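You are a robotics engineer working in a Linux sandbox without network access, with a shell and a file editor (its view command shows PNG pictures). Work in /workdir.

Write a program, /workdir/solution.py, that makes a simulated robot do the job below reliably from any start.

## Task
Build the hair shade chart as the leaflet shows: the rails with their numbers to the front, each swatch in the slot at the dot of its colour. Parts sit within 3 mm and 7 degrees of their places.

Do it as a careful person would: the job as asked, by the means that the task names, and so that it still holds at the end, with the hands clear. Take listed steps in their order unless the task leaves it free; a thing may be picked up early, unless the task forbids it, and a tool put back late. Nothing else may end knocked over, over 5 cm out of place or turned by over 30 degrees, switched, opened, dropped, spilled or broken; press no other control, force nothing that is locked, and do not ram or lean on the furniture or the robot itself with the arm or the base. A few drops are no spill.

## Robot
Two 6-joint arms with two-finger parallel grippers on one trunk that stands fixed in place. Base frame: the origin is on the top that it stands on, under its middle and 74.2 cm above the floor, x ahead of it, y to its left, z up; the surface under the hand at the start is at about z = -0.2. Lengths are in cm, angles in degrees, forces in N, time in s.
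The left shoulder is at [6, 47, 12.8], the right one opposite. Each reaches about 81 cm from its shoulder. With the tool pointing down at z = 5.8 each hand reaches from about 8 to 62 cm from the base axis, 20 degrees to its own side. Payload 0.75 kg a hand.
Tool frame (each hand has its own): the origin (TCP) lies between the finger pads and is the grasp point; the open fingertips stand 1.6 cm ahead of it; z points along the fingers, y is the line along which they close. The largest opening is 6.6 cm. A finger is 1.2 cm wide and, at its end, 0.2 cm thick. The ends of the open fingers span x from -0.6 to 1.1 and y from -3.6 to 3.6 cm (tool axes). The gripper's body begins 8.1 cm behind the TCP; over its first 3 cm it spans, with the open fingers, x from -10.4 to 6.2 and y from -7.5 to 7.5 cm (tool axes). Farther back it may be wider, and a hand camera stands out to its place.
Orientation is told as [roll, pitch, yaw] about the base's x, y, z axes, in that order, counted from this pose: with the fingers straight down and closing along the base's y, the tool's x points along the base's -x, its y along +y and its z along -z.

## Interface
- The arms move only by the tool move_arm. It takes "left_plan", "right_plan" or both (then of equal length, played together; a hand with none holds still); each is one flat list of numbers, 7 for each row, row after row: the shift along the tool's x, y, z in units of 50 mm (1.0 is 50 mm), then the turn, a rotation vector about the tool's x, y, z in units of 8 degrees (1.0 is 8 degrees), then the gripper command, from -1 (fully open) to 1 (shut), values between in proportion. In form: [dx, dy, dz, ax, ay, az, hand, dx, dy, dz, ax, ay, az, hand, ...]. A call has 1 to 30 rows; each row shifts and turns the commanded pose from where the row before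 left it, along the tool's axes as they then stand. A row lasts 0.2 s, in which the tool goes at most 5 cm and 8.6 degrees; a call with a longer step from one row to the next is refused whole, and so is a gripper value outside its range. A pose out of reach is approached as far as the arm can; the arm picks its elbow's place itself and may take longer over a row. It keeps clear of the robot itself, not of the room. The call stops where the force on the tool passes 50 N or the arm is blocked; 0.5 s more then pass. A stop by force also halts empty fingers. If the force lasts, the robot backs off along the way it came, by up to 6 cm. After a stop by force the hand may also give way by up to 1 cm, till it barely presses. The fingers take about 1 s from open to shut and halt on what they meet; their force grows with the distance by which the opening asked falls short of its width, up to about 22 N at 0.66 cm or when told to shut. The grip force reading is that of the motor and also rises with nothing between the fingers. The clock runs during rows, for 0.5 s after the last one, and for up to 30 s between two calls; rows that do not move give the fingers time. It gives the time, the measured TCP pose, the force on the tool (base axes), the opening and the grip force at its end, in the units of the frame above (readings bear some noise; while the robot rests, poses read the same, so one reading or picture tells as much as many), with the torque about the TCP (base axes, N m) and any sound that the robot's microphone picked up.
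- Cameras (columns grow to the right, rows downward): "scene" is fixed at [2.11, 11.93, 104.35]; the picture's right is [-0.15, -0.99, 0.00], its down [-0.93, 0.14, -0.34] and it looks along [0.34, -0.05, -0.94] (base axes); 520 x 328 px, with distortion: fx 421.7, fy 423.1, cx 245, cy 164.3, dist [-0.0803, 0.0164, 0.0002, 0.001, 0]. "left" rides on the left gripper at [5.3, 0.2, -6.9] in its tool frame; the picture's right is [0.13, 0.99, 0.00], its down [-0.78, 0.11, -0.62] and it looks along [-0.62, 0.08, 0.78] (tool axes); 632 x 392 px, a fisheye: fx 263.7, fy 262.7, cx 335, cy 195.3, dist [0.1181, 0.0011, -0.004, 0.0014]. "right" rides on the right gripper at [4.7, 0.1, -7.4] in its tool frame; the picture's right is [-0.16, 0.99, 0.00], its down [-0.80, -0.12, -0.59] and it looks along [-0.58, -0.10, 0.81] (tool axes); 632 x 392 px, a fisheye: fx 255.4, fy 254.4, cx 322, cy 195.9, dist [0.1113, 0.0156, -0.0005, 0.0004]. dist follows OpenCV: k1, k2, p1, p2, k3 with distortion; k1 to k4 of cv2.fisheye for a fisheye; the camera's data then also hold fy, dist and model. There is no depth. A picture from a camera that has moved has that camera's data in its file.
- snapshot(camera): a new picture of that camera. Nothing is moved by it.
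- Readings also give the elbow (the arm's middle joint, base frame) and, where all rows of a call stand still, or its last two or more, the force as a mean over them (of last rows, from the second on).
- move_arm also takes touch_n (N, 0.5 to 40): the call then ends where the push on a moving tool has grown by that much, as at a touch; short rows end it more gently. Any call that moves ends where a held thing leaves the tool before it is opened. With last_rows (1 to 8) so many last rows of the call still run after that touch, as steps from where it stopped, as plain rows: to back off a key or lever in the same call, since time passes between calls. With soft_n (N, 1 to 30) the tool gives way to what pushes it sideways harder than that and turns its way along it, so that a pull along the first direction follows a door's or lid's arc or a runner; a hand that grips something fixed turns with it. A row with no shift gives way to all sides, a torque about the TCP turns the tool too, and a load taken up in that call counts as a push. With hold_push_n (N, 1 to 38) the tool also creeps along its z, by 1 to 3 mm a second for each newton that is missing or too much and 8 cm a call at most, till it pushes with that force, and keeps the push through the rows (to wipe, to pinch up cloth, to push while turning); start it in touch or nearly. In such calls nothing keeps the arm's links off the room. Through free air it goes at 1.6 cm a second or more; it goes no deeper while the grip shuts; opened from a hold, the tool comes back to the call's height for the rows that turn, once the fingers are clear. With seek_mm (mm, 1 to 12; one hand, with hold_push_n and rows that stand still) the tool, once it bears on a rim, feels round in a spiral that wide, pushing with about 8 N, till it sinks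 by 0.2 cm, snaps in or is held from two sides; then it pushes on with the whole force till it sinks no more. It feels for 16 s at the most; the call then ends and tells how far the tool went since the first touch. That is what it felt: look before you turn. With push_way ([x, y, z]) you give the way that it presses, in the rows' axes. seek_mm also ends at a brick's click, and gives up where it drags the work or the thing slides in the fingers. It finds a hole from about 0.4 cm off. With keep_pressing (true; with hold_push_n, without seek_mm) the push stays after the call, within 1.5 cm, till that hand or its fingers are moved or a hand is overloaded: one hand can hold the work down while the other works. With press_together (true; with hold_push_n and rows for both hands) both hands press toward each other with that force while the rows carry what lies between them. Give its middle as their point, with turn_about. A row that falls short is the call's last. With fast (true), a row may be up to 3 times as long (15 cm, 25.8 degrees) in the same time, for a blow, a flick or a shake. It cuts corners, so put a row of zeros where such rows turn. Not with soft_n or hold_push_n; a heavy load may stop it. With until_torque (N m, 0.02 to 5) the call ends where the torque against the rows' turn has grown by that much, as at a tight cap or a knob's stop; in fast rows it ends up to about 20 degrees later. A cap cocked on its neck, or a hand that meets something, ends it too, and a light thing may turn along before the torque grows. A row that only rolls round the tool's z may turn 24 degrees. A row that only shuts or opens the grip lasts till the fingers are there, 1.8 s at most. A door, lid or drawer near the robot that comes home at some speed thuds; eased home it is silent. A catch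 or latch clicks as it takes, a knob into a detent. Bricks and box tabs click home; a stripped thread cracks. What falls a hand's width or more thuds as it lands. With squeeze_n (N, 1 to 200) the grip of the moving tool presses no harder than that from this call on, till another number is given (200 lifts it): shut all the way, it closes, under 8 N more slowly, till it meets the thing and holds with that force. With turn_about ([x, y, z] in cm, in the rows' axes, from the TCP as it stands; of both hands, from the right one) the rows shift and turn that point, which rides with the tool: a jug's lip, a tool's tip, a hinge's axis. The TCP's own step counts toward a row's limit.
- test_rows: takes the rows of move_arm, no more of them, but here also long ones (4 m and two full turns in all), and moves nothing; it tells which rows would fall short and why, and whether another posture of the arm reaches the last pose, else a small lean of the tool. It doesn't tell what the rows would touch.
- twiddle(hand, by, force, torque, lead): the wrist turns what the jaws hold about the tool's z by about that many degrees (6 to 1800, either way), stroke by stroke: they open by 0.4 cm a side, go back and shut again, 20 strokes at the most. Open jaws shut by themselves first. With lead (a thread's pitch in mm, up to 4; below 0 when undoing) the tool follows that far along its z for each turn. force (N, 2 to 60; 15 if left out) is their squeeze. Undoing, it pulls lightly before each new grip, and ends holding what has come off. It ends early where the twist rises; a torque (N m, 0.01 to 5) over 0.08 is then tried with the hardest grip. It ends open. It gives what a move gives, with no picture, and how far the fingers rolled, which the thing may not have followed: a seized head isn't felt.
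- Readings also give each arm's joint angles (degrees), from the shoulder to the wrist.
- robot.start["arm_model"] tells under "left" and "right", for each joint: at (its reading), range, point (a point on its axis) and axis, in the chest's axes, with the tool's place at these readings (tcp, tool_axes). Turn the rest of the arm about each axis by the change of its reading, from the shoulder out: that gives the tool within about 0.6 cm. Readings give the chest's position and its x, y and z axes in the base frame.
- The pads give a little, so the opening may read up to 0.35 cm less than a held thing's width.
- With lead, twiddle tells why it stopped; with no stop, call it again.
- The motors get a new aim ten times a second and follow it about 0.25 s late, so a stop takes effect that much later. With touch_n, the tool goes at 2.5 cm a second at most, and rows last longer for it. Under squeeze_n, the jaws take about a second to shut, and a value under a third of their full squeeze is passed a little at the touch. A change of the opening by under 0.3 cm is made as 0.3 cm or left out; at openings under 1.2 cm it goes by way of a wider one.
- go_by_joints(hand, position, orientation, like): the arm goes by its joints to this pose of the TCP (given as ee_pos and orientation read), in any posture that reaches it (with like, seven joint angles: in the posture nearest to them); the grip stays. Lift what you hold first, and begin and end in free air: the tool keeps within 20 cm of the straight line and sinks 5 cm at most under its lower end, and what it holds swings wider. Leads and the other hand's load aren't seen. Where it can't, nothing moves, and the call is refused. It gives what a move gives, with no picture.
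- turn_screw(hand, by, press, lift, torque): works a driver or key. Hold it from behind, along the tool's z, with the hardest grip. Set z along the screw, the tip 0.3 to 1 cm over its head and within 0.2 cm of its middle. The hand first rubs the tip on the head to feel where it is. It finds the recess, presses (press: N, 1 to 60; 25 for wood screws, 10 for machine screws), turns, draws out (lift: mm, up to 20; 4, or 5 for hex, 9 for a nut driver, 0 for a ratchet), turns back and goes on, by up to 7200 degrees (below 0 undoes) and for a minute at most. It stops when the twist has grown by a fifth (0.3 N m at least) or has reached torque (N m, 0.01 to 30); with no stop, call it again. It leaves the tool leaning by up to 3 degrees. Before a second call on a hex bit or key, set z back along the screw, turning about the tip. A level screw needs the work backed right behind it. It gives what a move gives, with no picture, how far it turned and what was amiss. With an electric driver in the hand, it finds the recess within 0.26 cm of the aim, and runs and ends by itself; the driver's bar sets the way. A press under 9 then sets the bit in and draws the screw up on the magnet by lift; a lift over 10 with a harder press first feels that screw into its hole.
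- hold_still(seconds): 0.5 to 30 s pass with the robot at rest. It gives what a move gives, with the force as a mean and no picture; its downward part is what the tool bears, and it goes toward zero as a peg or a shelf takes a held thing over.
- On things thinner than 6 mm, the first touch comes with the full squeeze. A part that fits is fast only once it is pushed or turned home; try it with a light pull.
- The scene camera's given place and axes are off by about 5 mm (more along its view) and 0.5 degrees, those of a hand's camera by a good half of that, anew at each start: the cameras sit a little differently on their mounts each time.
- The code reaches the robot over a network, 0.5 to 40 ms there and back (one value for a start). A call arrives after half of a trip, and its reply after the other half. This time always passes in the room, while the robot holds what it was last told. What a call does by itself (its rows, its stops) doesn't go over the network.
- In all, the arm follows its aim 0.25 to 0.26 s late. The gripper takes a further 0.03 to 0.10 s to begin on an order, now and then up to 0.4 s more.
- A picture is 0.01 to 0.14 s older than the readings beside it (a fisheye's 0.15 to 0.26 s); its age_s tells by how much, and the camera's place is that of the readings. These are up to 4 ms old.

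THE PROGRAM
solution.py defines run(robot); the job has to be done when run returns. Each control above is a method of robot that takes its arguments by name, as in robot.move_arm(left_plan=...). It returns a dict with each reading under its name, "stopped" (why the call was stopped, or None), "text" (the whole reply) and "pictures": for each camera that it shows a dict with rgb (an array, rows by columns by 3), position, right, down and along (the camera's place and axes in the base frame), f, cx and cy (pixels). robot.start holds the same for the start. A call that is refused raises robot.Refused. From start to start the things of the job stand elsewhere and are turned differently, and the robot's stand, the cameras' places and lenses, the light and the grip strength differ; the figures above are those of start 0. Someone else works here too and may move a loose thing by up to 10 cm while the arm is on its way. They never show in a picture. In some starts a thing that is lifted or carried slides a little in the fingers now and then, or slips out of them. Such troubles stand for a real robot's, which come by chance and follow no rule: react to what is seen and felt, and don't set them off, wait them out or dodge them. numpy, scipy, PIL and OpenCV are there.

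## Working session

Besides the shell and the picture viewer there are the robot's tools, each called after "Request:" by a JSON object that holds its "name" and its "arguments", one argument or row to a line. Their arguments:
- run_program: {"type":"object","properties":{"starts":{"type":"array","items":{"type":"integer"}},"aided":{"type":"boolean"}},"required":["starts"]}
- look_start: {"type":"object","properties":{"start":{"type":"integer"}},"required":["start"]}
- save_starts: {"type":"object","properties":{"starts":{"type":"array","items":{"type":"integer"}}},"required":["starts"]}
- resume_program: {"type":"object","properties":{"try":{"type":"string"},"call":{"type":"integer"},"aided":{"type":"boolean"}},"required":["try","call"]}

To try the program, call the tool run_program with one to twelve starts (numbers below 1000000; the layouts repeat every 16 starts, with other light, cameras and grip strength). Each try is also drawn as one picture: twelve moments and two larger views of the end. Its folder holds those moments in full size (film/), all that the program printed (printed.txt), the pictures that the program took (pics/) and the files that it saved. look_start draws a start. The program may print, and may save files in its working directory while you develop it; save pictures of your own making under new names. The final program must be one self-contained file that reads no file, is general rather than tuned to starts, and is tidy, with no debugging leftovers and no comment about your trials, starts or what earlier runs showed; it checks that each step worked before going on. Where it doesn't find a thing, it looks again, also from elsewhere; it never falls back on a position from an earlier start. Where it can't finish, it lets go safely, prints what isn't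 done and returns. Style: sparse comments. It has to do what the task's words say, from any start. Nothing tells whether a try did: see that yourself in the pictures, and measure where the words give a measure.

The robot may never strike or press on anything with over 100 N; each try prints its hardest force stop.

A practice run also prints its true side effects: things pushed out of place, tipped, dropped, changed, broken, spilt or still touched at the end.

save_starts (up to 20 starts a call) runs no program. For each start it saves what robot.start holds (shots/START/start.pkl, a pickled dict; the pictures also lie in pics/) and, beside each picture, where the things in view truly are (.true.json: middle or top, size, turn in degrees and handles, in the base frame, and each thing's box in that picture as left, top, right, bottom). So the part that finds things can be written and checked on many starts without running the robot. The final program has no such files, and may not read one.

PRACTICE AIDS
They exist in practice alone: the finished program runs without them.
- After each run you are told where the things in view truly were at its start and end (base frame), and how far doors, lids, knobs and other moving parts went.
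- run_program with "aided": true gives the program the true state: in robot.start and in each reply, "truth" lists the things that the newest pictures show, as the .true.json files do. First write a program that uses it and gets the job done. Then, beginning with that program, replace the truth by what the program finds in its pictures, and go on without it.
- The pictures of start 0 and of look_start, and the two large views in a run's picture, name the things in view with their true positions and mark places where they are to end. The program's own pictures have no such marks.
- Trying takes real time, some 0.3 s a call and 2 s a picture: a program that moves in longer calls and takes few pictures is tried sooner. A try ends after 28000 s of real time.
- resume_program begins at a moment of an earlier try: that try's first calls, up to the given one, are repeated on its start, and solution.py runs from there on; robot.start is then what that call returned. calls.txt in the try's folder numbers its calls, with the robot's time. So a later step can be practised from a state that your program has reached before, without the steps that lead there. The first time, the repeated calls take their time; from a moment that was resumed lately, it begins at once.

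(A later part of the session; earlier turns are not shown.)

```bash
cd /workdir && cat src/10_geometry.py src/20_shapes.py src/30_vision.py
```

```text
"""Builds the hair shade chart: the header sign, the three rails, then the swatches from the back row to the front.

The arms' readings are too coarse for the fits, so the hand cameras match edge models of all the parts, and one
Kalman filter keeps the parts' poses together with the errors of the arms. Lengths are in cm.
"""
import time
from contextlib import suppress
from itertools import combinations, product

import cv2
import numpy as np
from scipy.ndimage import gaussian_filter1d
from scipy.optimize import linear_sum_assignment
from scipy.spatial import ConvexHull
from scipy.spatial.transform import Rotation

DEG = np.pi / 180
EX, EY, EZ = np.eye(3)
RANDOM = np.random.default_rng(0)


class Setback(Exception):
    """A step did not work."""


# ---------------------------------------------------------------- poses

def pose(R=None, p=(0, 0, 0)):
    T = np.eye(4)
    T[:3, 3] = p
    if R is not None:
        T[:3, :3] = R
    return T


def shift(p):
    return pose(None, p)


def turn(axis, degrees):
    return pose(cv2.Rodrigues(axis * degrees * DEG)[0])


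def about_y(a):
    return np.array([[np.cos(a), 0, np.sin(a)], [0, 1, 0], [-np.sin(a), 0, np.cos(a)]])


def about_z(a):
    return np.array([[np.cos(a), -np.sin(a), 0], [np.sin(a), np.cos(a), 0], [0, 0, 1]])


def inv(T):
    return pose(T[:3, :3].T, -T[:3, :3].T @ T[:3, 3])


def apply(T, P):
    return np.asarray(P, float) @ T[:3, :3].T + T[:3, 3]


def scaled(T, factor):
    return pose(T[:3, :3], T[:3, 3] * factor)


def from_twist(x):
    return pose(cv2.Rodrigues(x[3:])[0], x[:3])


def to_twist(T):
    return np.r_[T[:3, 3], Rotation.from_matrix(T[:3, :3]).as_rotvec()]


def adjoint(T):
    R, A = T[:3, :3], np.zeros((6, 6))
    A[:3, :3] = A[3:, 3:] = R
    A[:3, 3:] = np.cross(T[:3, 3], R.T).T
    return A


def unit(v):
    return v / (np.linalg.norm(v, axis=-1, keepdims=True) + 1e-12)


def tilt_of(T):
    return np.arccos(np.clip(T[2, 2], -1, 1)) / DEG


def toppled(T):
    return tilt_of(T) > 30


def spread(xy, z, tilt, yaw):
    return np.array([xy, xy, z, tilt * DEG, tilt * DEG, yaw * DEG])


# ---------------------------------------------------------------- the kit at its nominal size, and the hand
# Chart frame: origin on the mat under the stand's middle dot, x to the back, y to the left.

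STEP_PITCH, STEP_TOPS = 5.02, (1.32, 3.34, 5.35)
GROOVE, GROOVE_DEPTH = np.array([8.6, 0, 6.86]), 1.66
PEG_Y, PEG_HEIGHT = 11.53, 1.23
RAIL_HALF, RAIL_HEIGHT = 1.887, 1.7
SLOTS = np.array([[0.41, 4.408 * j, RAIL_HEIGHT] for j in (2, 1, 0, -1, -2)])
POCKETS = np.array([(x, 4.82 * j - 28.67, 0) for x in (-8.21, 0.31, 8.84) for j in range(-2, 3)])
SLOT_HALF, SLOT_DEPTH, DOT_X = 0.638, 1.22, -1.09
SIGN_HALF, SIGN_HEIGHT = 0.24, 10.72
FOOT_HALF, FOOT_HEIGHT = np.array([0.587, 0.878]), 2.98
TUFT = np.array([[3.0, 0.8], [4.0, 1.06], [5.1, 1.25], [6.1, 1.28], [7.0, 1.03]])
ON_BACK = pose(np.c_[-EZ, -EX, EY], (0, -3, 0.62))  # how a fallen swatch lies, along y
ON_SIDE = pose(np.c_[EX, -EZ, EY], (0, -3, 0.9)) @ turn(EX, 3.8)
TIP = np.array([0.37, 0, 1.57])
DOWN = np.diag([-1.0, 1, -1, 1])


class Shape:
    """Edge samples and convex solids of a thing. An edge's side is 1 if the face is the brighter, -1 if the darker."""

    def __init__(self):
        self.rows, self.solids, self.frames = np.zeros((0, 18)), [], []

    def edge(self, P, tangent, inward, face, side, slack, beyond=(0, 0, 0)):
        columns = [P, tangent, inward, face, beyond, (side, slack, len(self.rows))]
        self.rows = np.vstack([self.rows, np.hstack([np.broadcast_to(c, (len(P), 3)) for c in columns])])

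    def line(self, a, b, inward, face, side, slack, beyond=(0, 0, 0)):
        a, b = np.array(a, float), np.array(b, float)
        n = int(np.ceil(3 + np.linalg.norm(b - a) / 0.7))
        self.edge(np.linspace(a, b, n + 2)[1:-1], (b - a) / n, inward, face, side, slack, beyond)

    def oval(self, centre, rx, ry, side, slack, n=12):
        a = (np.arange(n) + 0.5) * 2 * np.pi / n
        out = np.c_[rx * np.cos(a), ry * np.sin(a), 0 * a]
        tangent = np.c_[-rx * np.sin(a), ry * np.cos(a), 0 * a] * 2 * np.pi / n
        self.edge(centre + out, tangent, -unit(out), EZ, side, slack)

    def opening(self, centre, hx, hy, slack):
        for out, along in ((hx * EX, hy * EY), (-hx * EX, hy * EY), (hy * EY, hx * EX), (-hy * EY, hx * EX)):
            self.line(centre + out - along, centre + out + along, -unit(out), EZ, -1, slack)

    def solid(self, corners, pitch=0.5):
        """Keeps a convex solid as its planes and as points along its edges."""
        corners = np.array(corners, float)
        planes = ConvexHull(corners).equations
        planes = planes[np.unique(planes.round(4), axis=0, return_index=True)[1]]
        on = np.abs(corners @ planes[:, :3].T + planes[:, 3]) < 1e-6
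        self.solids.append(planes)
        self.frames.append(np.vstack([corners] + [
            np.linspace(corners[i], corners[j], int(np.linalg.norm(corners[i] - corners[j]) / pitch) + 2)[1:-1]
            for i, j in combinations(range(len(corners)), 2) if (on[i] & on[j]).sum() > 1]))

    def block(self, lo, hi):
        self.solid(list(product(*zip(lo, hi))))

    def outline(self, lo, hi, slack, top=0, walls=0, creases=False):
        """The outline of a box; with creases, the whole rim of its top counts too."""
        mid, half = np.add(lo, hi) / 2, np.subtract(hi, lo) / 2
        faces = [s * e for e in (EX, EY, EZ) for s in (1, -1)]
        for face, other in product(faces, faces):
            side = top if face[2] > 0 else walls
            if face @ other == 0 and side is not None:
                at, along = mid + half * (face + other), half * np.cross(face, other)
                self.line(at - along, at + along, -other, face, side, slack,
                          (0, 0, 0) if creases and face[2] > 0 else other)

    def box(self, lo, hi, *style):
        self.block(lo, hi)
        self.outline(lo, hi, *style)


def stand_shape():
    s, half = Shape(), 12.895
    xs, zs = (-7.455, -2.477, 2.534, 7.545, 9.66), (*STEP_TOPS, GROOVE[2])
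    for i, z in enumerate(zs):
        s.block((xs[i], -half, 0), (xs[i + 1], half, z))
        for y in (half, -half):
            out = np.sign(y) * EY
            s.line((xs[i], y, z), (xs[i + 1], y, z), -out, EZ, -1, 0.04, out)
            s.line((xs[i], y, z), (xs[i], y, zs[i - 1] if i else 0), -out, -EX, -1, 0.04, out)
            s.line((xs[i], y, 0), (xs[i + 1], y, 0), EZ, out, -1, 0.06, -EZ)
    for i, z in enumerate(STEP_TOPS):
        x = (i - 1) * STEP_PITCH
        s.oval(np.array([x, 0, z]), 0.79, 0.79, 1, 0.01, 16)
        for y in (PEG_Y, -PEG_Y):
            s.oval(np.array([x, y, z + PEG_HEIGHT]), 0.345, 0.345, 1, 0.03, 8)
            s.block((x - 0.3, y - 0.3, z), (x + 0.3, y + 0.3, z + PEG_HEIGHT + 0.25))
    s.line((xs[0], -half, 0), (xs[0], half, 0), EZ, -EX, -1, 0.06, -EZ)
    s.line((xs[0], -half, zs[0]), (xs[0], half, zs[0]), EX, EZ, -1, 0.04, -EX)
    s.line((xs[4], -half, zs[3]), (xs[4], half, zs[3]), -EX, EZ, -1, 0.04, EX)
    s.opening(GROOVE, 0.32, 10.1, 0.02)
    return s


def bench_shape():
    """The racks, the sign's holder, the room that the leaflet takes and the mat."""
    s = Shape()
    for x in (-8.2, 0.31, 8.83):
        s.box((x - 1.395, -40.47, 0), (x + 1.395, -16.89, 0.96), 0.05, -1, -1)
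    s.box((10.85, 18.08, 0), (13.82, 40.06, 2.23), 0.06, -1, -1)
    s.solid([(x + 0.33 * z, y, z) for x, y, z in product((17, 19), (-30, 20), (0, 36))], 4)
    s.outline((-14.1, -42.9, -0.3), (15.66, 42.9, 0), 0.15, 0, None, True)
    return s


def rail_shape():
    s = Shape()
    s.box((-RAIL_HALF, -12.65, 0), (RAIL_HALF, 12.65, RAIL_HEIGHT), 0.02, 1, None, True)
    for slot in SLOTS:
        s.opening(slot, SLOT_HALF, 0.936, 0.01)
        s.oval(np.r_[DOT_X, slot[1], RAIL_HEIGHT + 0.06], 0.595, 0.595, 0, 0.01)
    for y in (PEG_Y, -PEG_Y):
        s.oval(np.array([0, y, RAIL_HEIGHT]), 0.41, 0.41, -1, 0.01)
    return s


def sign_shape():
    s = Shape()
    s.box((-SIGN_HALF, -10, 0), (SIGN_HALF, 10, SIGN_HEIGHT), 0.02, 1, 0, True)
    for x in (SIGN_HALF, -SIGN_HALF):
        s.line((x, -10, 7.47), (x, 10, 7.47), EZ, np.sign(x) * EX, -1, 0.02)
    return s


def tuft_surface(a, z):
    """Points and normals on the tuft, by angle and height."""
    r, slope = np.interp(z, *TUFT.T), np.interp(z + 0.2, *TUFT.T) / 0.4 - np.interp(z - 0.2, *TUFT.T) / 0.4
    return (np.stack(np.broadcast_arrays(0.53 * r * np.cos(a), r * np.sin(a), z), -1),
            unit(np.stack(np.broadcast_arrays(np.cos(a) / 0.53, np.sin(a), -slope), -1)))


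def swatch_shape():
    s, heights, facet = Shape(), np.linspace(3.4, 6.8, 7), np.pi / 12
    s.box((*-FOOT_HALF, 0), (*FOOT_HALF, FOOT_HEIGHT), 0.015)
    s.oval(7.03 * EZ, 0.358, 0.69, 1, 0.03)
    for a, way in product(np.arange(24) * facet, (0.5, -0.5)):
        P, out = tuft_surface(a, heights)
        s.edge(P, 4 * (tuft_surface(a, heights + 0.1)[0] - P), -out, tuft_surface(a + way * facet, heights)[1], 0, 0.06,
               tuft_surface(a - way * facet, heights)[1])
    s.solid(np.vstack([tuft_surface(np.arange(8) * np.pi / 4, z)[0] for z in (3.2, 5.5, 6.95)]), 1.3)
    return s


def finger_shape(gap, scale):
    """Both fingers in the tool frame, with the outline of their ends."""
    s = Shape()
    for sign in (1, -1):
        def at(points):
            return (np.array(points) + [0, gap / 2, 0]) * [1, sign, 1] * scale
        near, far, far_root, outer, outer_root = at([(0.88, -0.02, 1.57), (-0.13, -0.02, 1.57), (-1.38, 0.33, -1.92),
                                                     (0.88, 0.1, 1.57), (1.37, 1.36, -1.08)])
        s.line(near, far, sign * EY, EX - EZ, -1, 0.01)
        s.line(far, far_root, sign * EY, EX - EZ, -1, 0.01)
        s.line(outer, outer_root, -EX, EX - EZ, -1, 0.03)
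        sections = [list(product(*spans)) for spans in (
            ((-0.15, 0.9), (-0.02, 0.2), [1.6]), ((-2.0, 2.3), (0.42, 2.5), [-3.5]),
            ((-2.4, 3.2), (0.55, 2.7), [-5.2]), ((-2.0, 2.6), (0.6, 2.7), [-8.1]))]
        for lower, upper in zip(sections, sections[1:]):
            s.solid(at(lower + upper))
    return s


def body_shape(camera, scale):
    """The rest of the hand: slide, camera, bracket and wrist."""
    s = Shape()
    for lo, hi in (((-2.0, -7.5, -11.2), (2.6, 7.5, -7.3)), (camera + (-2.5, -1.2, -2.5), camera + (1.4, 1.2, 0.2)),
                   ((-10.6, -2.4, -14.5), (-2.0, 2.4, -10.2)), ((-4, -4, -24), (4, 4, -11.2))):
        s.block(np.multiply(lo, scale), np.multiply(hi, scale))
    return s


def mast_shape():
    """The room that the robot's own mast takes, in the base frame."""
    s = Shape()
    s.solid(list(product((-8, 5), (-5, 5), (0, 60))), 4)
    return s


def posture_of(T):
    return ON_BACK if abs(T[2, 0]) > abs(T[2, 1]) else ON_SIDE


BENCH, STAND, MAST = bench_shape(), stand_shape(), mast_shape()
RAIL, SIGN, SWATCH = rail_shape(), sign_shape(), swatch_shape()


# ---------------------------------------------------------------- pictures

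BINS = 16


class View:
    """One picture of a hand camera."""

    def __init__(self, picture):
        self.rgb = np.asarray(picture['rgb'], np.float32)
        self.focal = np.array([picture['f'], picture.get('fy', picture['f'])])
        self.centre = np.array([picture['cx'], picture['cy']])
        self.dist = np.asarray(picture['dist'], float)
        axes = np.array([picture['right'], picture['down'], picture['along']]).T
        self.read = pose(Rotation.from_matrix(axes).as_matrix(), picture['position'])
        self.size = np.array(self.rgb.shape[1::-1])
        self.free = cv2.circle(np.zeros(self.rgb.shape[:2], np.uint8), tuple(map(int, self.centre)),
                               int(0.49 * self.size[0]) - 4, 1, -1)
        self.free[:4] = self.free[-4:] = self.free[:, :4] = self.free[:, -4:] = 0
        self.camera = self.beside_fingers = self._chamfer = None
        self.screens, self.fresh = [], True

    def mask_fingers(self, shape, T):
        free = self.free.copy()
        for frame in shape.frames:
            hull = cv2.convexHull(self.project(apply(T, frame)).astype(np.int32))
            cv2.polylines(cv2.fillConvexPoly(free, hull, 0), [hull], True, 0, 8)
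        self.beside_fingers = free > 0

    def project(self, P):
        r = np.hypot(P[..., 0], P[..., 1]) + 1e-9
        t = np.arctan2(r, P[..., 2])
        t2, k = t * t, self.dist
        bent = t * (1 + t2 * (k[0] + t2 * (k[1] + t2 * (k[2] + t2 * k[3]))))
        return P[..., :2] * (bent / r)[..., None] * self.focal + self.centre

    def pixel(self, uv):
        at = np.clip(np.rint(uv).astype(int), 0, self.size - 1)
        return at[..., 1], at[..., 0]

    def contains(self, uv):
        return self.free[self.pixel(uv)] > 0

    def pick(self, image, uv):
        flat = uv.reshape(len(uv), -1, 2).astype(np.float32)
        out = cv2.remap(image, flat[..., 0], flat[..., 1], cv2.INTER_LINEAR, borderMode=cv2.BORDER_REPLICATE)
        return out.reshape(*uv.shape[:-1], 3)

    def chamfer(self, uv, normal, side):
        """Distance in pixels to the nearest edge of the picture that runs the same way."""
        if self._chamfer is None:
            smooth = cv2.GaussianBlur(np.sqrt(self.rgb + 8) * 22, (0, 0), 0.9)
            gx, gy = cv2.Sobel(smooth, cv2.CV_32F, 1, 0), cv2.Sobel(smooth, cv2.CV_32F, 0, 1)
            best = (gx * gx + gy * gy).argmax(2)[..., None]
            gx, gy = (np.take_along_axis(g, best, 2)[..., 0] for g in (gx, gy))
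            edges = cv2.Canny(gx.astype(np.int16), gy.astype(np.int16), 22, 40, L2gradient=True) > 0
            angle = np.arctan2(gy, gx)
            maps = np.array([cv2.distanceTransform(
                (~(edges & (np.cos(angle - k * 2 * np.pi / BINS) > 0.92))).astype(np.uint8), cv2.DIST_L2, 3)
                for k in range(BINS)])
            maps = np.rint(np.minimum(maps, 85) * 3).astype(np.uint8)
            self._chamfer = np.concatenate([maps, np.minimum(maps, np.roll(maps, BINS // 2, 0))])
        angle = np.arctan2(normal[..., 1], normal[..., 0]) + np.pi * (side < 0)
        k = np.rint(angle * BINS / (2 * np.pi)).astype(int) % BINS + BINS * (side == 0)
        return self._chamfer[(k, *self.pixel(uv))] / 3

    def edge_offsets(self, uv, normal, side, reach):
        """How far along each normal the edge lies (pixels, told in linear light), and how distinct it is (0 to 1)."""
        steps = np.arange(-np.ceil(reach) - 3.5, np.ceil(reach) + 3.6, 0.5)
        along = normal[:, ::-1] * [1, -1]
        profile = self.pick(self.rgb, uv[:, None, None] + steps[:, None, None] * normal[:, None, None]
                            + np.array([-1.3, 0, 1.3])[:, None] * along[:, None, None]).mean(2)
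        slope, linear = (2 * gaussian_filter1d(p, 1.4, axis=1, order=1) for p in (profile, profile ** 2.2))
        strength = np.sqrt((slope ** 2).mean(2))
        strength *= side[:, None] * slope.mean(2) > -0.3 * strength
        peak = (strength >= np.roll(strength, 1, 1)) & (strength > np.roll(strength, -1, 1)) & (np.abs(steps) <= reach)
        i, k = np.arange(len(uv)), (np.sqrt(strength) * np.exp(-0.7 * (steps / reach) ** 2) * peak).argmax(1)
        a, b, c = (np.log((linear[i, k + d] ** 2).sum(1) + 1) for d in (-2, 0, 2))
        offset = steps[k] + np.clip(0.5 * (a - c) / np.minimum(a - 2 * b + c, -0.2), -0.8, 0.8)
        return offset, np.clip((strength[i, k] - 2) / 6, 0, 1) * peak[i, k]


def hidden(points, eye, planes):
    """Which points a convex solid hides from the eye."""
    start = points @ planes[:, :3].T + planes[:, 3] + 0.02
    end = planes[:, :3] @ eye + planes[:, 3] + 0.02
    with np.errstate(divide='ignore', invalid='ignore'):
        t = start / (start - end)
    enter = np.where(start > 0, np.where(end > 0, 2, t), 0).max(1)
    leave = np.where((start <= 0) & (end > 0), t, 1).min(1)
    return enter < leave


def unhidden(points, eye, screens):
    ok = np.ones(len(points), bool)
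    for shape, T in screens:
        local, lens = apply(inv(T), points), apply(inv(T), eye)
        for planes in shape.solids:
            ok &= ~hidden(local, lens, planes)
    return ok


def facing(rows, eyes):
    """Which edge samples show from each eye: marks on a face that is turned to it, and outlines."""
    P, face, beyond = rows[:, 0:3], rows[:, 9:12], rows[:, 12:15]
    least = 0.1 * np.linalg.norm(eyes, axis=-1, keepdims=True) * ~beyond.any(1)
    return (eyes @ face.T - (P * face).sum(1) > least) & (eyes @ beyond.T <= (P * beyond).sum(1))


class Edges:
    """The edge samples of a thing that a picture should show."""

    def __init__(self, view, rows):
        self.view, self.P, self.tangent, self.inward = view, rows[:, 0:3], rows[:, 3:6], rows[:, 6:9]
        self.side, self.slack, self.group = rows[:, 15], rows[:, 16], rows[:, 17].astype(int)

    def project(self, placed):
        view = self.view
        T = inv(view.camera) @ placed
        P = apply(T, self.P)
        self.uv = view.project(P)
        D = np.stack([(view.project(P + 1e-4 * e) - self.uv) * 1e4 for e in np.eye(3)], 2)
        tangent = np.einsum('nij,nj->ni', D, self.tangent @ T[:3, :3].T)
        self.normal = across(tangent, np.einsum('nij,nj->ni', D, self.inward @ T[:3, :3].T))
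        self.share = np.minimum(np.linalg.norm(tangent, axis=1) / 4, 1)
        self.zoom = view.focal[0] / np.linalg.norm(P, axis=1)
        D = D @ view.camera[:3, :3].T
        self.flow = np.concatenate([D, np.cross(apply(placed, self.P)[:, None], D)], 2)
        return self

    def measure(self, reach):
        """Finds the edges nearby and sums up what they tell of a twist of the thing."""
        offset, distinct = self.view.edge_offsets(self.uv, self.normal, self.side, reach)
        self.ok = distinct * np.clip(1 - (offset / (1.2 * reach)) ** 2, 0, 1) ** 2
        weight = self.ok * self.share
        self.found, self.expected = weight.sum(), self.share.sum()
        weight /= 0.4 ** 2 + np.bincount(self.group, weight)[self.group] * ((self.slack * self.zoom) ** 2 + 0.1 ** 2)
        J = np.einsum('ni,nij->nj', self.normal, self.flow)
        self.information, self.pull = J.T @ (J * weight[:, None]), J.T @ (weight * offset)
        return self


def across(tangent, inward):
    normal = unit(tangent[:, ::-1] * [1, -1])
    return normal * np.sign((normal * inward).sum(1))[:, None]


def visible_edges(view, placed, screens):
    """For each shape and pose, its edges in the picture, or None."""
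    eye, kept = view.camera[:3, 3], []
    for shape, T in placed:
        rows = shape.rows[facing(shape.rows, apply(inv(T), eye))]
        kept.append(rows[view.contains(view.project(apply(inv(view.camera) @ T, rows[:, :3])))])
    ok = unhidden(np.vstack([apply(T, rows[:, :3]) for (_, T), rows in zip(placed, kept)]), eye,
                  placed + screens + view.screens)
    return [Edges(view, rows[k]).project(T) if k.sum() > 3 else None
            for (_, T), rows, k in zip(placed, kept, np.split(ok, np.cumsum([len(rows) for rows in kept])))]


def lock_on(edges, covariance):
    """The likely twist that lays these edges best on those of their picture."""
    if not edges:
        return np.zeros(6)
    uv, normal, side, flow, share = (np.concatenate([getattr(e, name) for e in edges])
                                     for name in ('uv', 'normal', 'side', 'flow', 'share'))
    k = RANDOM.permutation(len(uv))[:300]
    values, vectors = np.linalg.eigh(covariance)
    modes = vectors * np.sqrt(np.maximum(values, 1e-12))
    _, sizes, order = np.linalg.svd((flow[k] @ modes).reshape(-1, 6) / np.sqrt(len(k)), full_matrices=False)
    modes = modes @ order.T
    flow, best, pixels = (flow[k] @ modes).reshape(-1, 6), np.zeros((1, 6)), sizes[0]
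    while pixels > (1 if best.any() else 2.2):
        z = np.vstack([best, RANDOM.choice(best, 1200) + RANDOM.normal(size=(1200, 6)) * np.minimum(1, pixels / sizes)])
        d = edges[0].view.chamfer(uv[k] + (z @ flow.T).reshape(len(z), -1, 2), normal[k], side[k])
        merit = (1 / (1 + (d / max(2, 0.4 * pixels)) ** 2)) @ share[k] / share[k].sum() - 0.003 * (z ** 2).sum(1)
        best, pixels = z[np.argsort(-merit)[:12]], 0.6 * pixels
    return modes @ best[0]


def colours_at(view, points, screens):
    uv = view.project(apply(inv(view.camera), points))
    ok = view.beside_fingers[view.pixel(uv)] & unhidden(points, view.camera[:3, 3], screens + view.screens)
    return view.rgb[view.pixel(uv[ok])]
```

```bash
cd /workdir && cat src/40_world.py src/50_arm.py
```

```text
# ---------------------------------------------------------------- what is known of the things

RESTING, RACKED, UNSETTLED = spread(0.12, 0.01, 0.1, 3), spread(0.04, 0.01, 0.1, 0.4), spread(0.12, 0.3, 1.5, 1.5)


class Filter:
    """Mean and covariance of everything that is estimated."""

    def __init__(self):
        self.x, self.P = np.zeros(0), np.zeros((0, 0))

    def add(self, sigma):
        n, m = len(self.x), len(sigma)
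        self.x, self.P = np.pad(self.x, (0, m)), np.pad(self.P, (0, m))
        block = np.arange(n, n + m)
        self.renew(block, sigma)
        return block

    def renew(self, block, sigma, kept=0.0):
        self.x[block] *= kept
        self.P[block] *= kept
        self.P[:, block] *= kept
        self.P[block, block] += (1 - kept ** 2) * np.square(sigma)

    def jacobian(self, function, block):
        """How the pose that a function gives moves, as a twist in the chart frame, with the state."""
        A, back = np.zeros((6, len(self.x))), inv(function())
        for i in block:
            self.x[i] += 1e-6
            D = function() @ back
            self.x[i] -= 1e-6
            A[:, i] = np.r_[D[:3, 3], D[2, 1], D[0, 2], D[1, 0]] * 1e6
        return A

    def explain(self, A, P, twist):
        """Moves the state so as to account for a twist, and returns the covariance that this leaves of P."""
        gain = P @ A.T @ np.linalg.inv(A @ P @ A.T + 1e-10 * np.eye(6))
        self.x += gain @ twist
        return P - gain @ A @ P

    def observe(self, A, miss, sigma):
        gain = self.P @ A.T @ np.linalg.inv(A @ self.P @ A.T + np.diag(np.square(sigma)))
        self.x += gain @ miss
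        self.P -= gain @ A @ self.P

    def solve(self, prior, measured):
        """One Gauss-Newton step on pairs of edges and their Jacobians; returns the covariance after it."""
        H = sum((A.T @ e.information @ A for e, A in measured), 0 * self.P)
        P = np.linalg.solve(np.eye(len(self.x)) + self.P @ H, self.P)
        self.x = prior + P @ (sum(A.T @ e.pull for e, A in measured) + H @ (self.x - prior))
        return (P + P.T) / 2


class Thing:
    """A part. Its pose counts from the hand that holds it, if one does."""

    def __init__(self, state, name, shape, parent=None, seat=None, shades=()):
        self.state, self.name, self.shape, self.block = state, name, shape, state.add(np.zeros(6))
        self.parent, self.seat, self.shades, self.colours, self.failed_grips = parent, seat, list(shades), [], []
        self.rest = self.holder = None
        self.mounted = self.searched = False
        self.match, self.seen, self.last = 0, 0, np.array([0, -28 if shape is SWATCH else 28])

    def local(self):
        return self.rest @ from_twist(self.state.x[self.block])

    def pose(self):
        return self.holder.hand() @ self.local() if self.holder else self.local()

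    def home(self):
        return self.parent.pose() @ shift(self.seat)

    def put(self, T, sigma):
        self.rest, self.holder = T, None
        self.state.renew(self.block, sigma)

    def lose(self):
        if self.rest is not None:
            self.last = self.pose()[:2, 3]
        self.rest, self.holder, self.mounted, self.searched = None, None, False, False

    def pass_to(self, holder):
        T, before, F = self.pose(), self.jacobian(), np.eye(len(self.state.x))
        self.rest, self.holder = inv(holder.hand()) @ T if holder else T, holder
        F[self.block] += adjoint(inv(T)) @ (before - self.jacobian())
        self.state.P = F @ self.state.P @ F.T

    def clamp(self, grip):
        """Shut pads hold the grip's frame midway between them and square to them."""
        T = self.local() @ grip
        A = adjoint(shift(-T[:3, 3])) @ self.state.jacobian(self.local, self.block)
        self.state.observe(A[[1, 5]], [-T[1, 3], T[0, 0] / T[1, 0]], (0.04, 0.3 * DEG))

    def jacobian(self):
        return self.state.jacobian(self.pose, np.r_[self.block, self.holder.block] if self.holder else self.block)


class World:
    """The chart frame. It keeps the kit's nominal size, so the robot is scaled in it."""

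    def __init__(self, robot):
        self.robot, self.state, self.origin = robot, Filter(), np.eye(4)
        self.block = self.state.add(np.r_[spread(1.5, 0.6, 0.05, 3), 0.025])
        self.arms = self.left, self.right = [Arm(self, name) for name in ('left', 'right')]
        self.bench, self.stand = Thing(self.state, 'bench', BENCH), Thing(self.state, 'stand', STAND)
        self.bench.put(np.eye(4), np.zeros(6))
        self.stand.put(np.eye(4), spread(0.03, 0, 0, 0.1))
        self.sign = Thing(self.state, 'header sign', SIGN, self.stand, GROOVE - GROOVE_DEPTH * EZ)
        self.rails, self.rows = [], []
        for step, (tone, shades) in enumerate(SHADES.items()):
            seat = (step - 1) * STEP_PITCH, 0, STEP_TOPS[step] + 0.07
            rail = Thing(self.state, tone + ' rail', RAIL, self.stand, seat, [dot for dot, _ in shades.values()])
            self.rails.append(rail)
            self.rows.append([Thing(self.state, name + ' swatch', SWATCH, rail, None, [tuft])
                              for name, (_, tuft) in shades.items()])
        self.swatches = sum(self.rows, [])
        self.things = [self.bench, self.stand, self.sign] + self.rails + self.swatches

    def scale(self):
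        return 1.035 + self.state.x[self.block[6]]

    def base(self):
        return from_twist(self.state.x[self.block[:6]]) @ scaled(self.origin, self.scale())

    def from_base(self, T):
        return self.base() @ scaled(T, self.scale())

    def to_base(self, T):
        return scaled(inv(self.base()) @ T, 1 / self.scale())

    def other(self, arm):
        return self.left if arm is self.right else self.right

    def known(self):
        return [thing for thing in self.things if thing.rest is not None]

    def placed(self, but=()):
        return [(thing.shape, thing.pose()) for thing in self.known() if thing not in but]

    def obstacles(self, but, more=()):
        return Solids([*self.placed(but), (MAST, self.base()), *more])

    def family(self, parent):
        return [parent] + [kin for t in self.known() if t.mounted and t.parent is parent for kin in self.family(t)]

    def loosen(self, things, sigma, frame):
        """Allows for a common movement of some things, told in a frame of the chart."""
        A = np.vstack([adjoint(inv(thing.pose()) @ frame) * sigma for thing in things])
        block = np.concatenate([thing.block for thing in things])
        self.state.P[np.ix_(block, block)] += A @ A.T

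    def memory(self):
        return self.origin, self.state.x.copy(), self.state.P.copy(), [(t.rest, t.match, t.seen) for t in self.things]

    def recall(self, memory):
        self.origin, self.state.x[:], self.state.P[:], things = memory
        for thing, values in zip(self.things, things):
            thing.rest, thing.match, thing.seen = values

    def look(self, arm, *doubts):
        """Takes a picture. For each doubt, it also tries whether that thing has moved by that spread in that frame."""
        view = arm.snapshot()
        before, chart = self.memory(), self.family(self.stand)
        self.fuse(view, arm)
        for thing, sigma, frame in doubts:
            if thing.seen > 10 and thing.match < 0.82:
                plain, match, edges = self.memory(), thing.match, view.edges
                self.recall(before)
                self.loosen(chart if thing in chart else [thing], sigma, frame)
                loose = self.memory()
                self.fuse(view, arm)
                if thing.match > max(match + 0.12, 0.5):
                    before = loose
                else:
                    self.recall(plain)
                    view.camera, view.edges = arm.camera(), edges
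        return view

    def fuse(self, view, arm):
        """Updates the state from a picture, and notes for each thing how well it matched.

        A further picture from a hand that has not moved tells nothing new about the parts that lie about.
        """
        state, prior, other = self.state, self.state.x.copy(), self.other(arm)

        def sight(things):
            view.camera = arm.camera()
            view.screens = arm.parts(arm.hand())[:1] + other.parts(other.hand())
            return dict(zip(things, visible_edges(view, [(t.shape, t.pose()) for t in things], self.placed(things))))

        for thing in self.things:
            thing.match = thing.seen = 0
        known = self.things[:2] + [t for t in self.known()[2:] if view.fresh or t.holder or t.mounted]
        camera = state.jacobian(arm.camera, arm.block)
        edges, jacobians, P = sight(known), {thing: thing.jacobian() - camera for thing in known}, state.P
        for group in [[t for t in known if not t.holder], self.family(self.stand)] + [[t] for t in known[2:]]:
            A, left = jacobians[group[0]], P
            for part in (1, 0.3):
                shown = [edges[t].project(t.pose()) for t in group if edges[t]]
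                twist = lock_on(shown, part ** 2 * A @ P @ A.T)
                left = state.explain(A, P, twist)
                if twist.any():
                    edges.update(sight(group))
            P = left
        edges = {thing: e for thing, e in edges.items() if e}
        for reach in (4, 3, 2.5, 2):
            for thing, e in edges.items():
                e.project(thing.pose()).measure(reach)
                thing.match, thing.seen = e.found / e.expected, e.expected
            P = state.solve(prior, [(e, jacobians[thing]) for thing, e in edges.items() if thing.match > 0.35])
            view.camera = arm.camera()
        state.P, view.edges = P, edges
        for thing in self.known():
            thing.rest = thing.local()
            state.x[thing.block] = 0


# ---------------------------------------------------------------- the arms

REACH, WRIST_BEND = 59.4, 122 * DEG
WOBBLE = np.array([0.025, 0.025, 0.04, 0.04, 0.04, 0.05]) * DEG


class Chain:
    """An arm's kinematics in the base frame. Joints: waist, shoulder, elbow, forearm, wrist, twist."""

    def __init__(self, start, name):
        model = start['arm_model'][name]
        shoulder, elbow, wrist = np.array(model['point'])[[1, 3, 5]]
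        self.shoulder = shoulder @ np.array(start['chest axes']) + start['chest position']
        self.upper, self.fore = np.linalg.norm(elbow - shoulder), np.linalg.norm(wrist - elbow)
        self.wrist = np.array(model['tool_axes']) @ (wrist - model['tcp'])

    def forward(self, q):
        upper = about_z(q[0]) @ about_y(q[1])
        fore = upper @ about_y(q[2])
        R = fore @ about_z(q[3]) @ about_y(q[4]) @ about_z(q[5])
        return pose(R, self.shoulder + self.upper * upper[:, 2] + self.fore * fore[:, 2] - R @ self.wrist)

    def inverse(self, T):
        v, a, b = apply(T, self.wrist) - self.shoulder, self.upper, self.fore
        waist, elbow = np.arctan2(v[1], v[0]), np.arccos(np.clip((v @ v - a * a - b * b) / (2 * a * b), -1, 1))
        shoulder = np.arctan2(np.hypot(v[0], v[1]), v[2]) - np.arctan2(b * np.sin(elbow), a + b * np.cos(elbow))
        R = (about_z(waist) @ about_y(shoulder + elbow)).T @ T[:3, :3]
        return np.array([waist, shoulder, elbow, np.arctan2(R[1, 2], R[0, 2]), np.arccos(np.clip(R[2, 2], -1, 1)),
                         np.arctan2(R[2, 1], -R[2, 0])])

    def stretch(self, T):
        return np.linalg.norm(apply(T, self.wrist) - self.shoulder)

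    def within_reach(self, T):
        out = apply(T, self.wrist) - self.shoulder
        excess = np.hypot(*out[:2]) - np.sqrt((REACH + 0.35) ** 2 - out[2] ** 2)
        return shift(-max(0, excess) * unit(out * (1, 1, 0))) @ T

    def line(self, first, last, speed):
        """Joint angles, row by row, along a straight way that starts and ends gently."""
        start, end = self.forward(first), self.within_reach(self.forward(last))
        last = self.inverse(end)
        n = int(max(np.linalg.norm((end - start)[:3, 3]), np.linalg.norm(last - first) / 2 / DEG) / speed) + 3
        return [self.inverse(self.within_reach(pose(self.forward(first + t * (last - first))[:3, :3],
                                                    (start + t * (end - start))[:3, 3])))
                for t in (1 - np.cos(np.linspace(0, np.pi, n)[1:])) / 2]


def read_pose(position, orientation):
    return pose(Rotation.from_euler('xyz', orientation, degrees=True).as_matrix(), position) @ DOWN


class Arm:
    """Moves a hand to poses of the chart frame, allowing for the errors and the friction of its joints."""

    def __init__(self, world, name):
        self.world, self.robot, self.state, self.name = world, world.robot, world.state, name
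        self.side = 1 if name == 'left' else -1
        self.chain = Chain(self.robot.start, name)
        self.offsets = self.state.add(np.array([1.0, 0.5, 0.6, 2.5, 2.0, 2.2]) * DEG)
        self.wobble = self.state.add(WOBBLE)
        self.bracket = self.state.add(spread(0.25, 0.42, 0.25, 0.25))
        self.block = np.r_[world.block, self.offsets, self.wobble, self.bracket]
        self.grip, self.shapes, self.moved = -1.0, {}, True
        self.aim, angles = self.readings(self.robot.start)
        self.q = self.chain.inverse(self.aim)
        self.zero, self.mount = self.q - angles, inv(self.aim) @ View(self.robot.start['pictures'][name]).read
        self.note(self.robot.start)

    def readings(self, reply):
        angles = np.array(reply[self.name + '_joint angles'])[[0, 1, 3, 4, 5, 6]] * DEG
        return (read_pose(reply[self.name + '_ee_pos'], reply[self.name + '_orientation']),
                angles * [-self.side, 1, 1, -self.side, 1, -self.side])

    def note(self, reply):
        """Takes in a reply. Pose and joint angles are both rounded, and together they tell more than each."""
        self.gap, self.force = reply[self.name + '_finger_gap'], np.array(reply[self.name + '_wrist_force'])
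        T, angles = self.readings(reply)
        q = self.chain.inverse(T)
        J = np.array([to_twist(inv(T) @ self.chain.forward(q + 1e-5 * e)) for e in np.eye(6)]) * 1e5
        J[:, :3] *= 0.1 * DEG / 0.01
        self.joints = q + np.linalg.solve(J @ J.T + np.eye(6), angles + self.zero - q)
        self.read(self.joints)
        self.moved = True

    def read(self, q):
        self.state.renew(self.wobble, WOBBLE, np.exp(-np.abs(q - self.q).max() / (20 * DEG)))
        self.q = q

    def hand(self, q=None):
        x = self.state.x
        return self.world.from_base(self.chain.forward((self.q if q is None else q) + x[self.offsets] + x[self.wobble]))

    def joints_for(self, T):
        return self.chain.inverse(self.world.to_base(T)) - self.state.x[self.offsets] - self.state.x[self.wobble]

    def tips(self):
        return self.hand() @ shift(TIP * self.world.scale())

    def camera(self):
        return self.hand() @ scaled(self.mount @ from_twist(self.state.x[self.bracket]), self.world.scale())

    def parts(self, hand, gap=None):
        """The shapes of the fingers and of the rest of the hand, at a pose."""
        key = round(20 * (self.gap if gap is None else gap)) / 20, round(self.world.scale(), 2)
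        if key not in self.shapes:
            self.shapes[key] = finger_shape(*key), body_shape(self.mount[:3, 3], key[1])
        return [(shape, hand) for shape in self.shapes[key]]

    def snapshot(self):
        time.sleep(0.3)
        view = View(self.robot.snapshot(camera=self.name)['pictures'][self.name])
        self.read(self.chain.inverse(view.read @ inv(self.mount)))
        view.fresh, self.moved = self.moved, False
        view.mask_fingers(*self.parts(inv(self.camera()) @ self.hand())[0])
        return view

    def sight_fingers(self, views):
        """Finds the camera's place on the hand from the fingers, which stay dark in the brightest of many pictures."""
        view, state = self.snapshot(), self.state
        view.rgb = np.max([v.rgb for v in views + [view]], 0)
        rows, prior = finger_shape(self.gap, self.world.scale()).rows, state.x.copy()
        view.camera, edges = self.camera(), Edges(view, rows)
        A = -state.jacobian(self.camera, self.bracket)
        state.explain(A, state.P, lock_on([edges.project(self.hand())], A @ state.P @ A.T))
        for reach in (6, 4, 3, 2):
            view.camera = self.camera()
            P = state.solve(prior, [(edges.project(self.hand()).measure(reach), A)])
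        if edges.found > 0.5 * edges.expected:
            state.P = P
        else:
            state.x = prior

    def play(self, q):
        """Middle and half width of the band in which each joint's command moves while friction holds the joint."""
        load = 0.55 * np.sin(q[1]) + 0.45 * np.sin(q[1] + q[2])
        return (DEG * np.array([0, 0.3 - 1.85 * load, -0.55, 0, -0.17, 0]),
                DEG * np.array([0.29, 0.09 + 0.77 * load, 0.45, 0.08, 0.1, 0.26]))

    def jump(self, position):
        goal = read_pose(position, (0, 0, 0))
        try:
            self.note(self.robot.go_by_joints(hand=self.name, position=list(position), orientation=[0, 0, 0]))
            self.aim = goal
        except self.robot.Refused:
            self.send([goal])

    def send(self, aims, **options):
        """Commands these poses of the base frame, one a row where the steps allow it."""
        rows = []
        for aim in aims + aims[-1:]:
            step = to_twist(inv(self.aim) @ aim)
            for left in range(int(max(np.linalg.norm(step[:3]) / 4.8, np.linalg.norm(step[3:]) / 8 / DEG)) + 1, 0, -1):
                step = to_twist(inv(self.aim) @ aim) / left
                self.aim = self.aim @ from_twist(step)
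                rows += [*np.round(step[:3] / 5, 7), *np.round(step[3:] / DEG / 8, 7), self.grip]
        for i in range(0, len(rows), 210):
            reply = self.robot.move_arm(**{self.name + '_plan': [float(v) for v in rows[i:i + 210]]}, **options)
            self.note(reply)
            if reply['stopped'] or 'would meet' in reply['text']:
                self.settle(0)
                raise Setback(reply['stopped'] or 'the robot is in its own way')

    def settle(self, slack):
        """Takes the command, which drifts and is not told, to lie at this place in each joint's band."""
        self.aim = self.chain.forward(self.joints + self.play(self.joints)[0] + slack)

    def path(self, goals, speed, first):
        path = [first]
        for goal in goals:
            goal = self.world.from_base(self.chain.within_reach(self.world.to_base(goal)))
            path += self.chain.line(path[-1], self.joints_for(goal), speed)
        return [np.r_[q[:4], min(q[4], WRIST_BEND), q[5]] for q in path]

    def go(self, *goals, speed=2.5, free=True):
        """Moves straight from pose to pose, at so many cm a row. In free air the outcome corrects the next move."""
        chain, path, aims = self.chain, self.path(goals, speed, self.joints), []
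        slack = chain.inverse(self.aim) - path[0] - self.play(path[0])[0]
        for before, q in zip(path, path[1:]):
            middle, half = self.play(q)
            slack = np.clip(slack + 15 * (q - before), -half, half)
            aims.append(chain.forward(q + middle + slack))
        self.send(aims, **({'touch_n': 22} if speed < 0.6 else {}))
        if free and self.force[2] > 14:
            raise Setback('the hand is blocked')
        if free:
            self.settle(slack)

    def set_gap(self, gap):
        """Sets the opening that the next rows ask for."""
        self.grip = float(np.clip(1 - gap / self.world.scale() / 3.3, -1, 1))

    def open(self, gap):
        self.set_gap(gap)
        self.send([self.aim])
```

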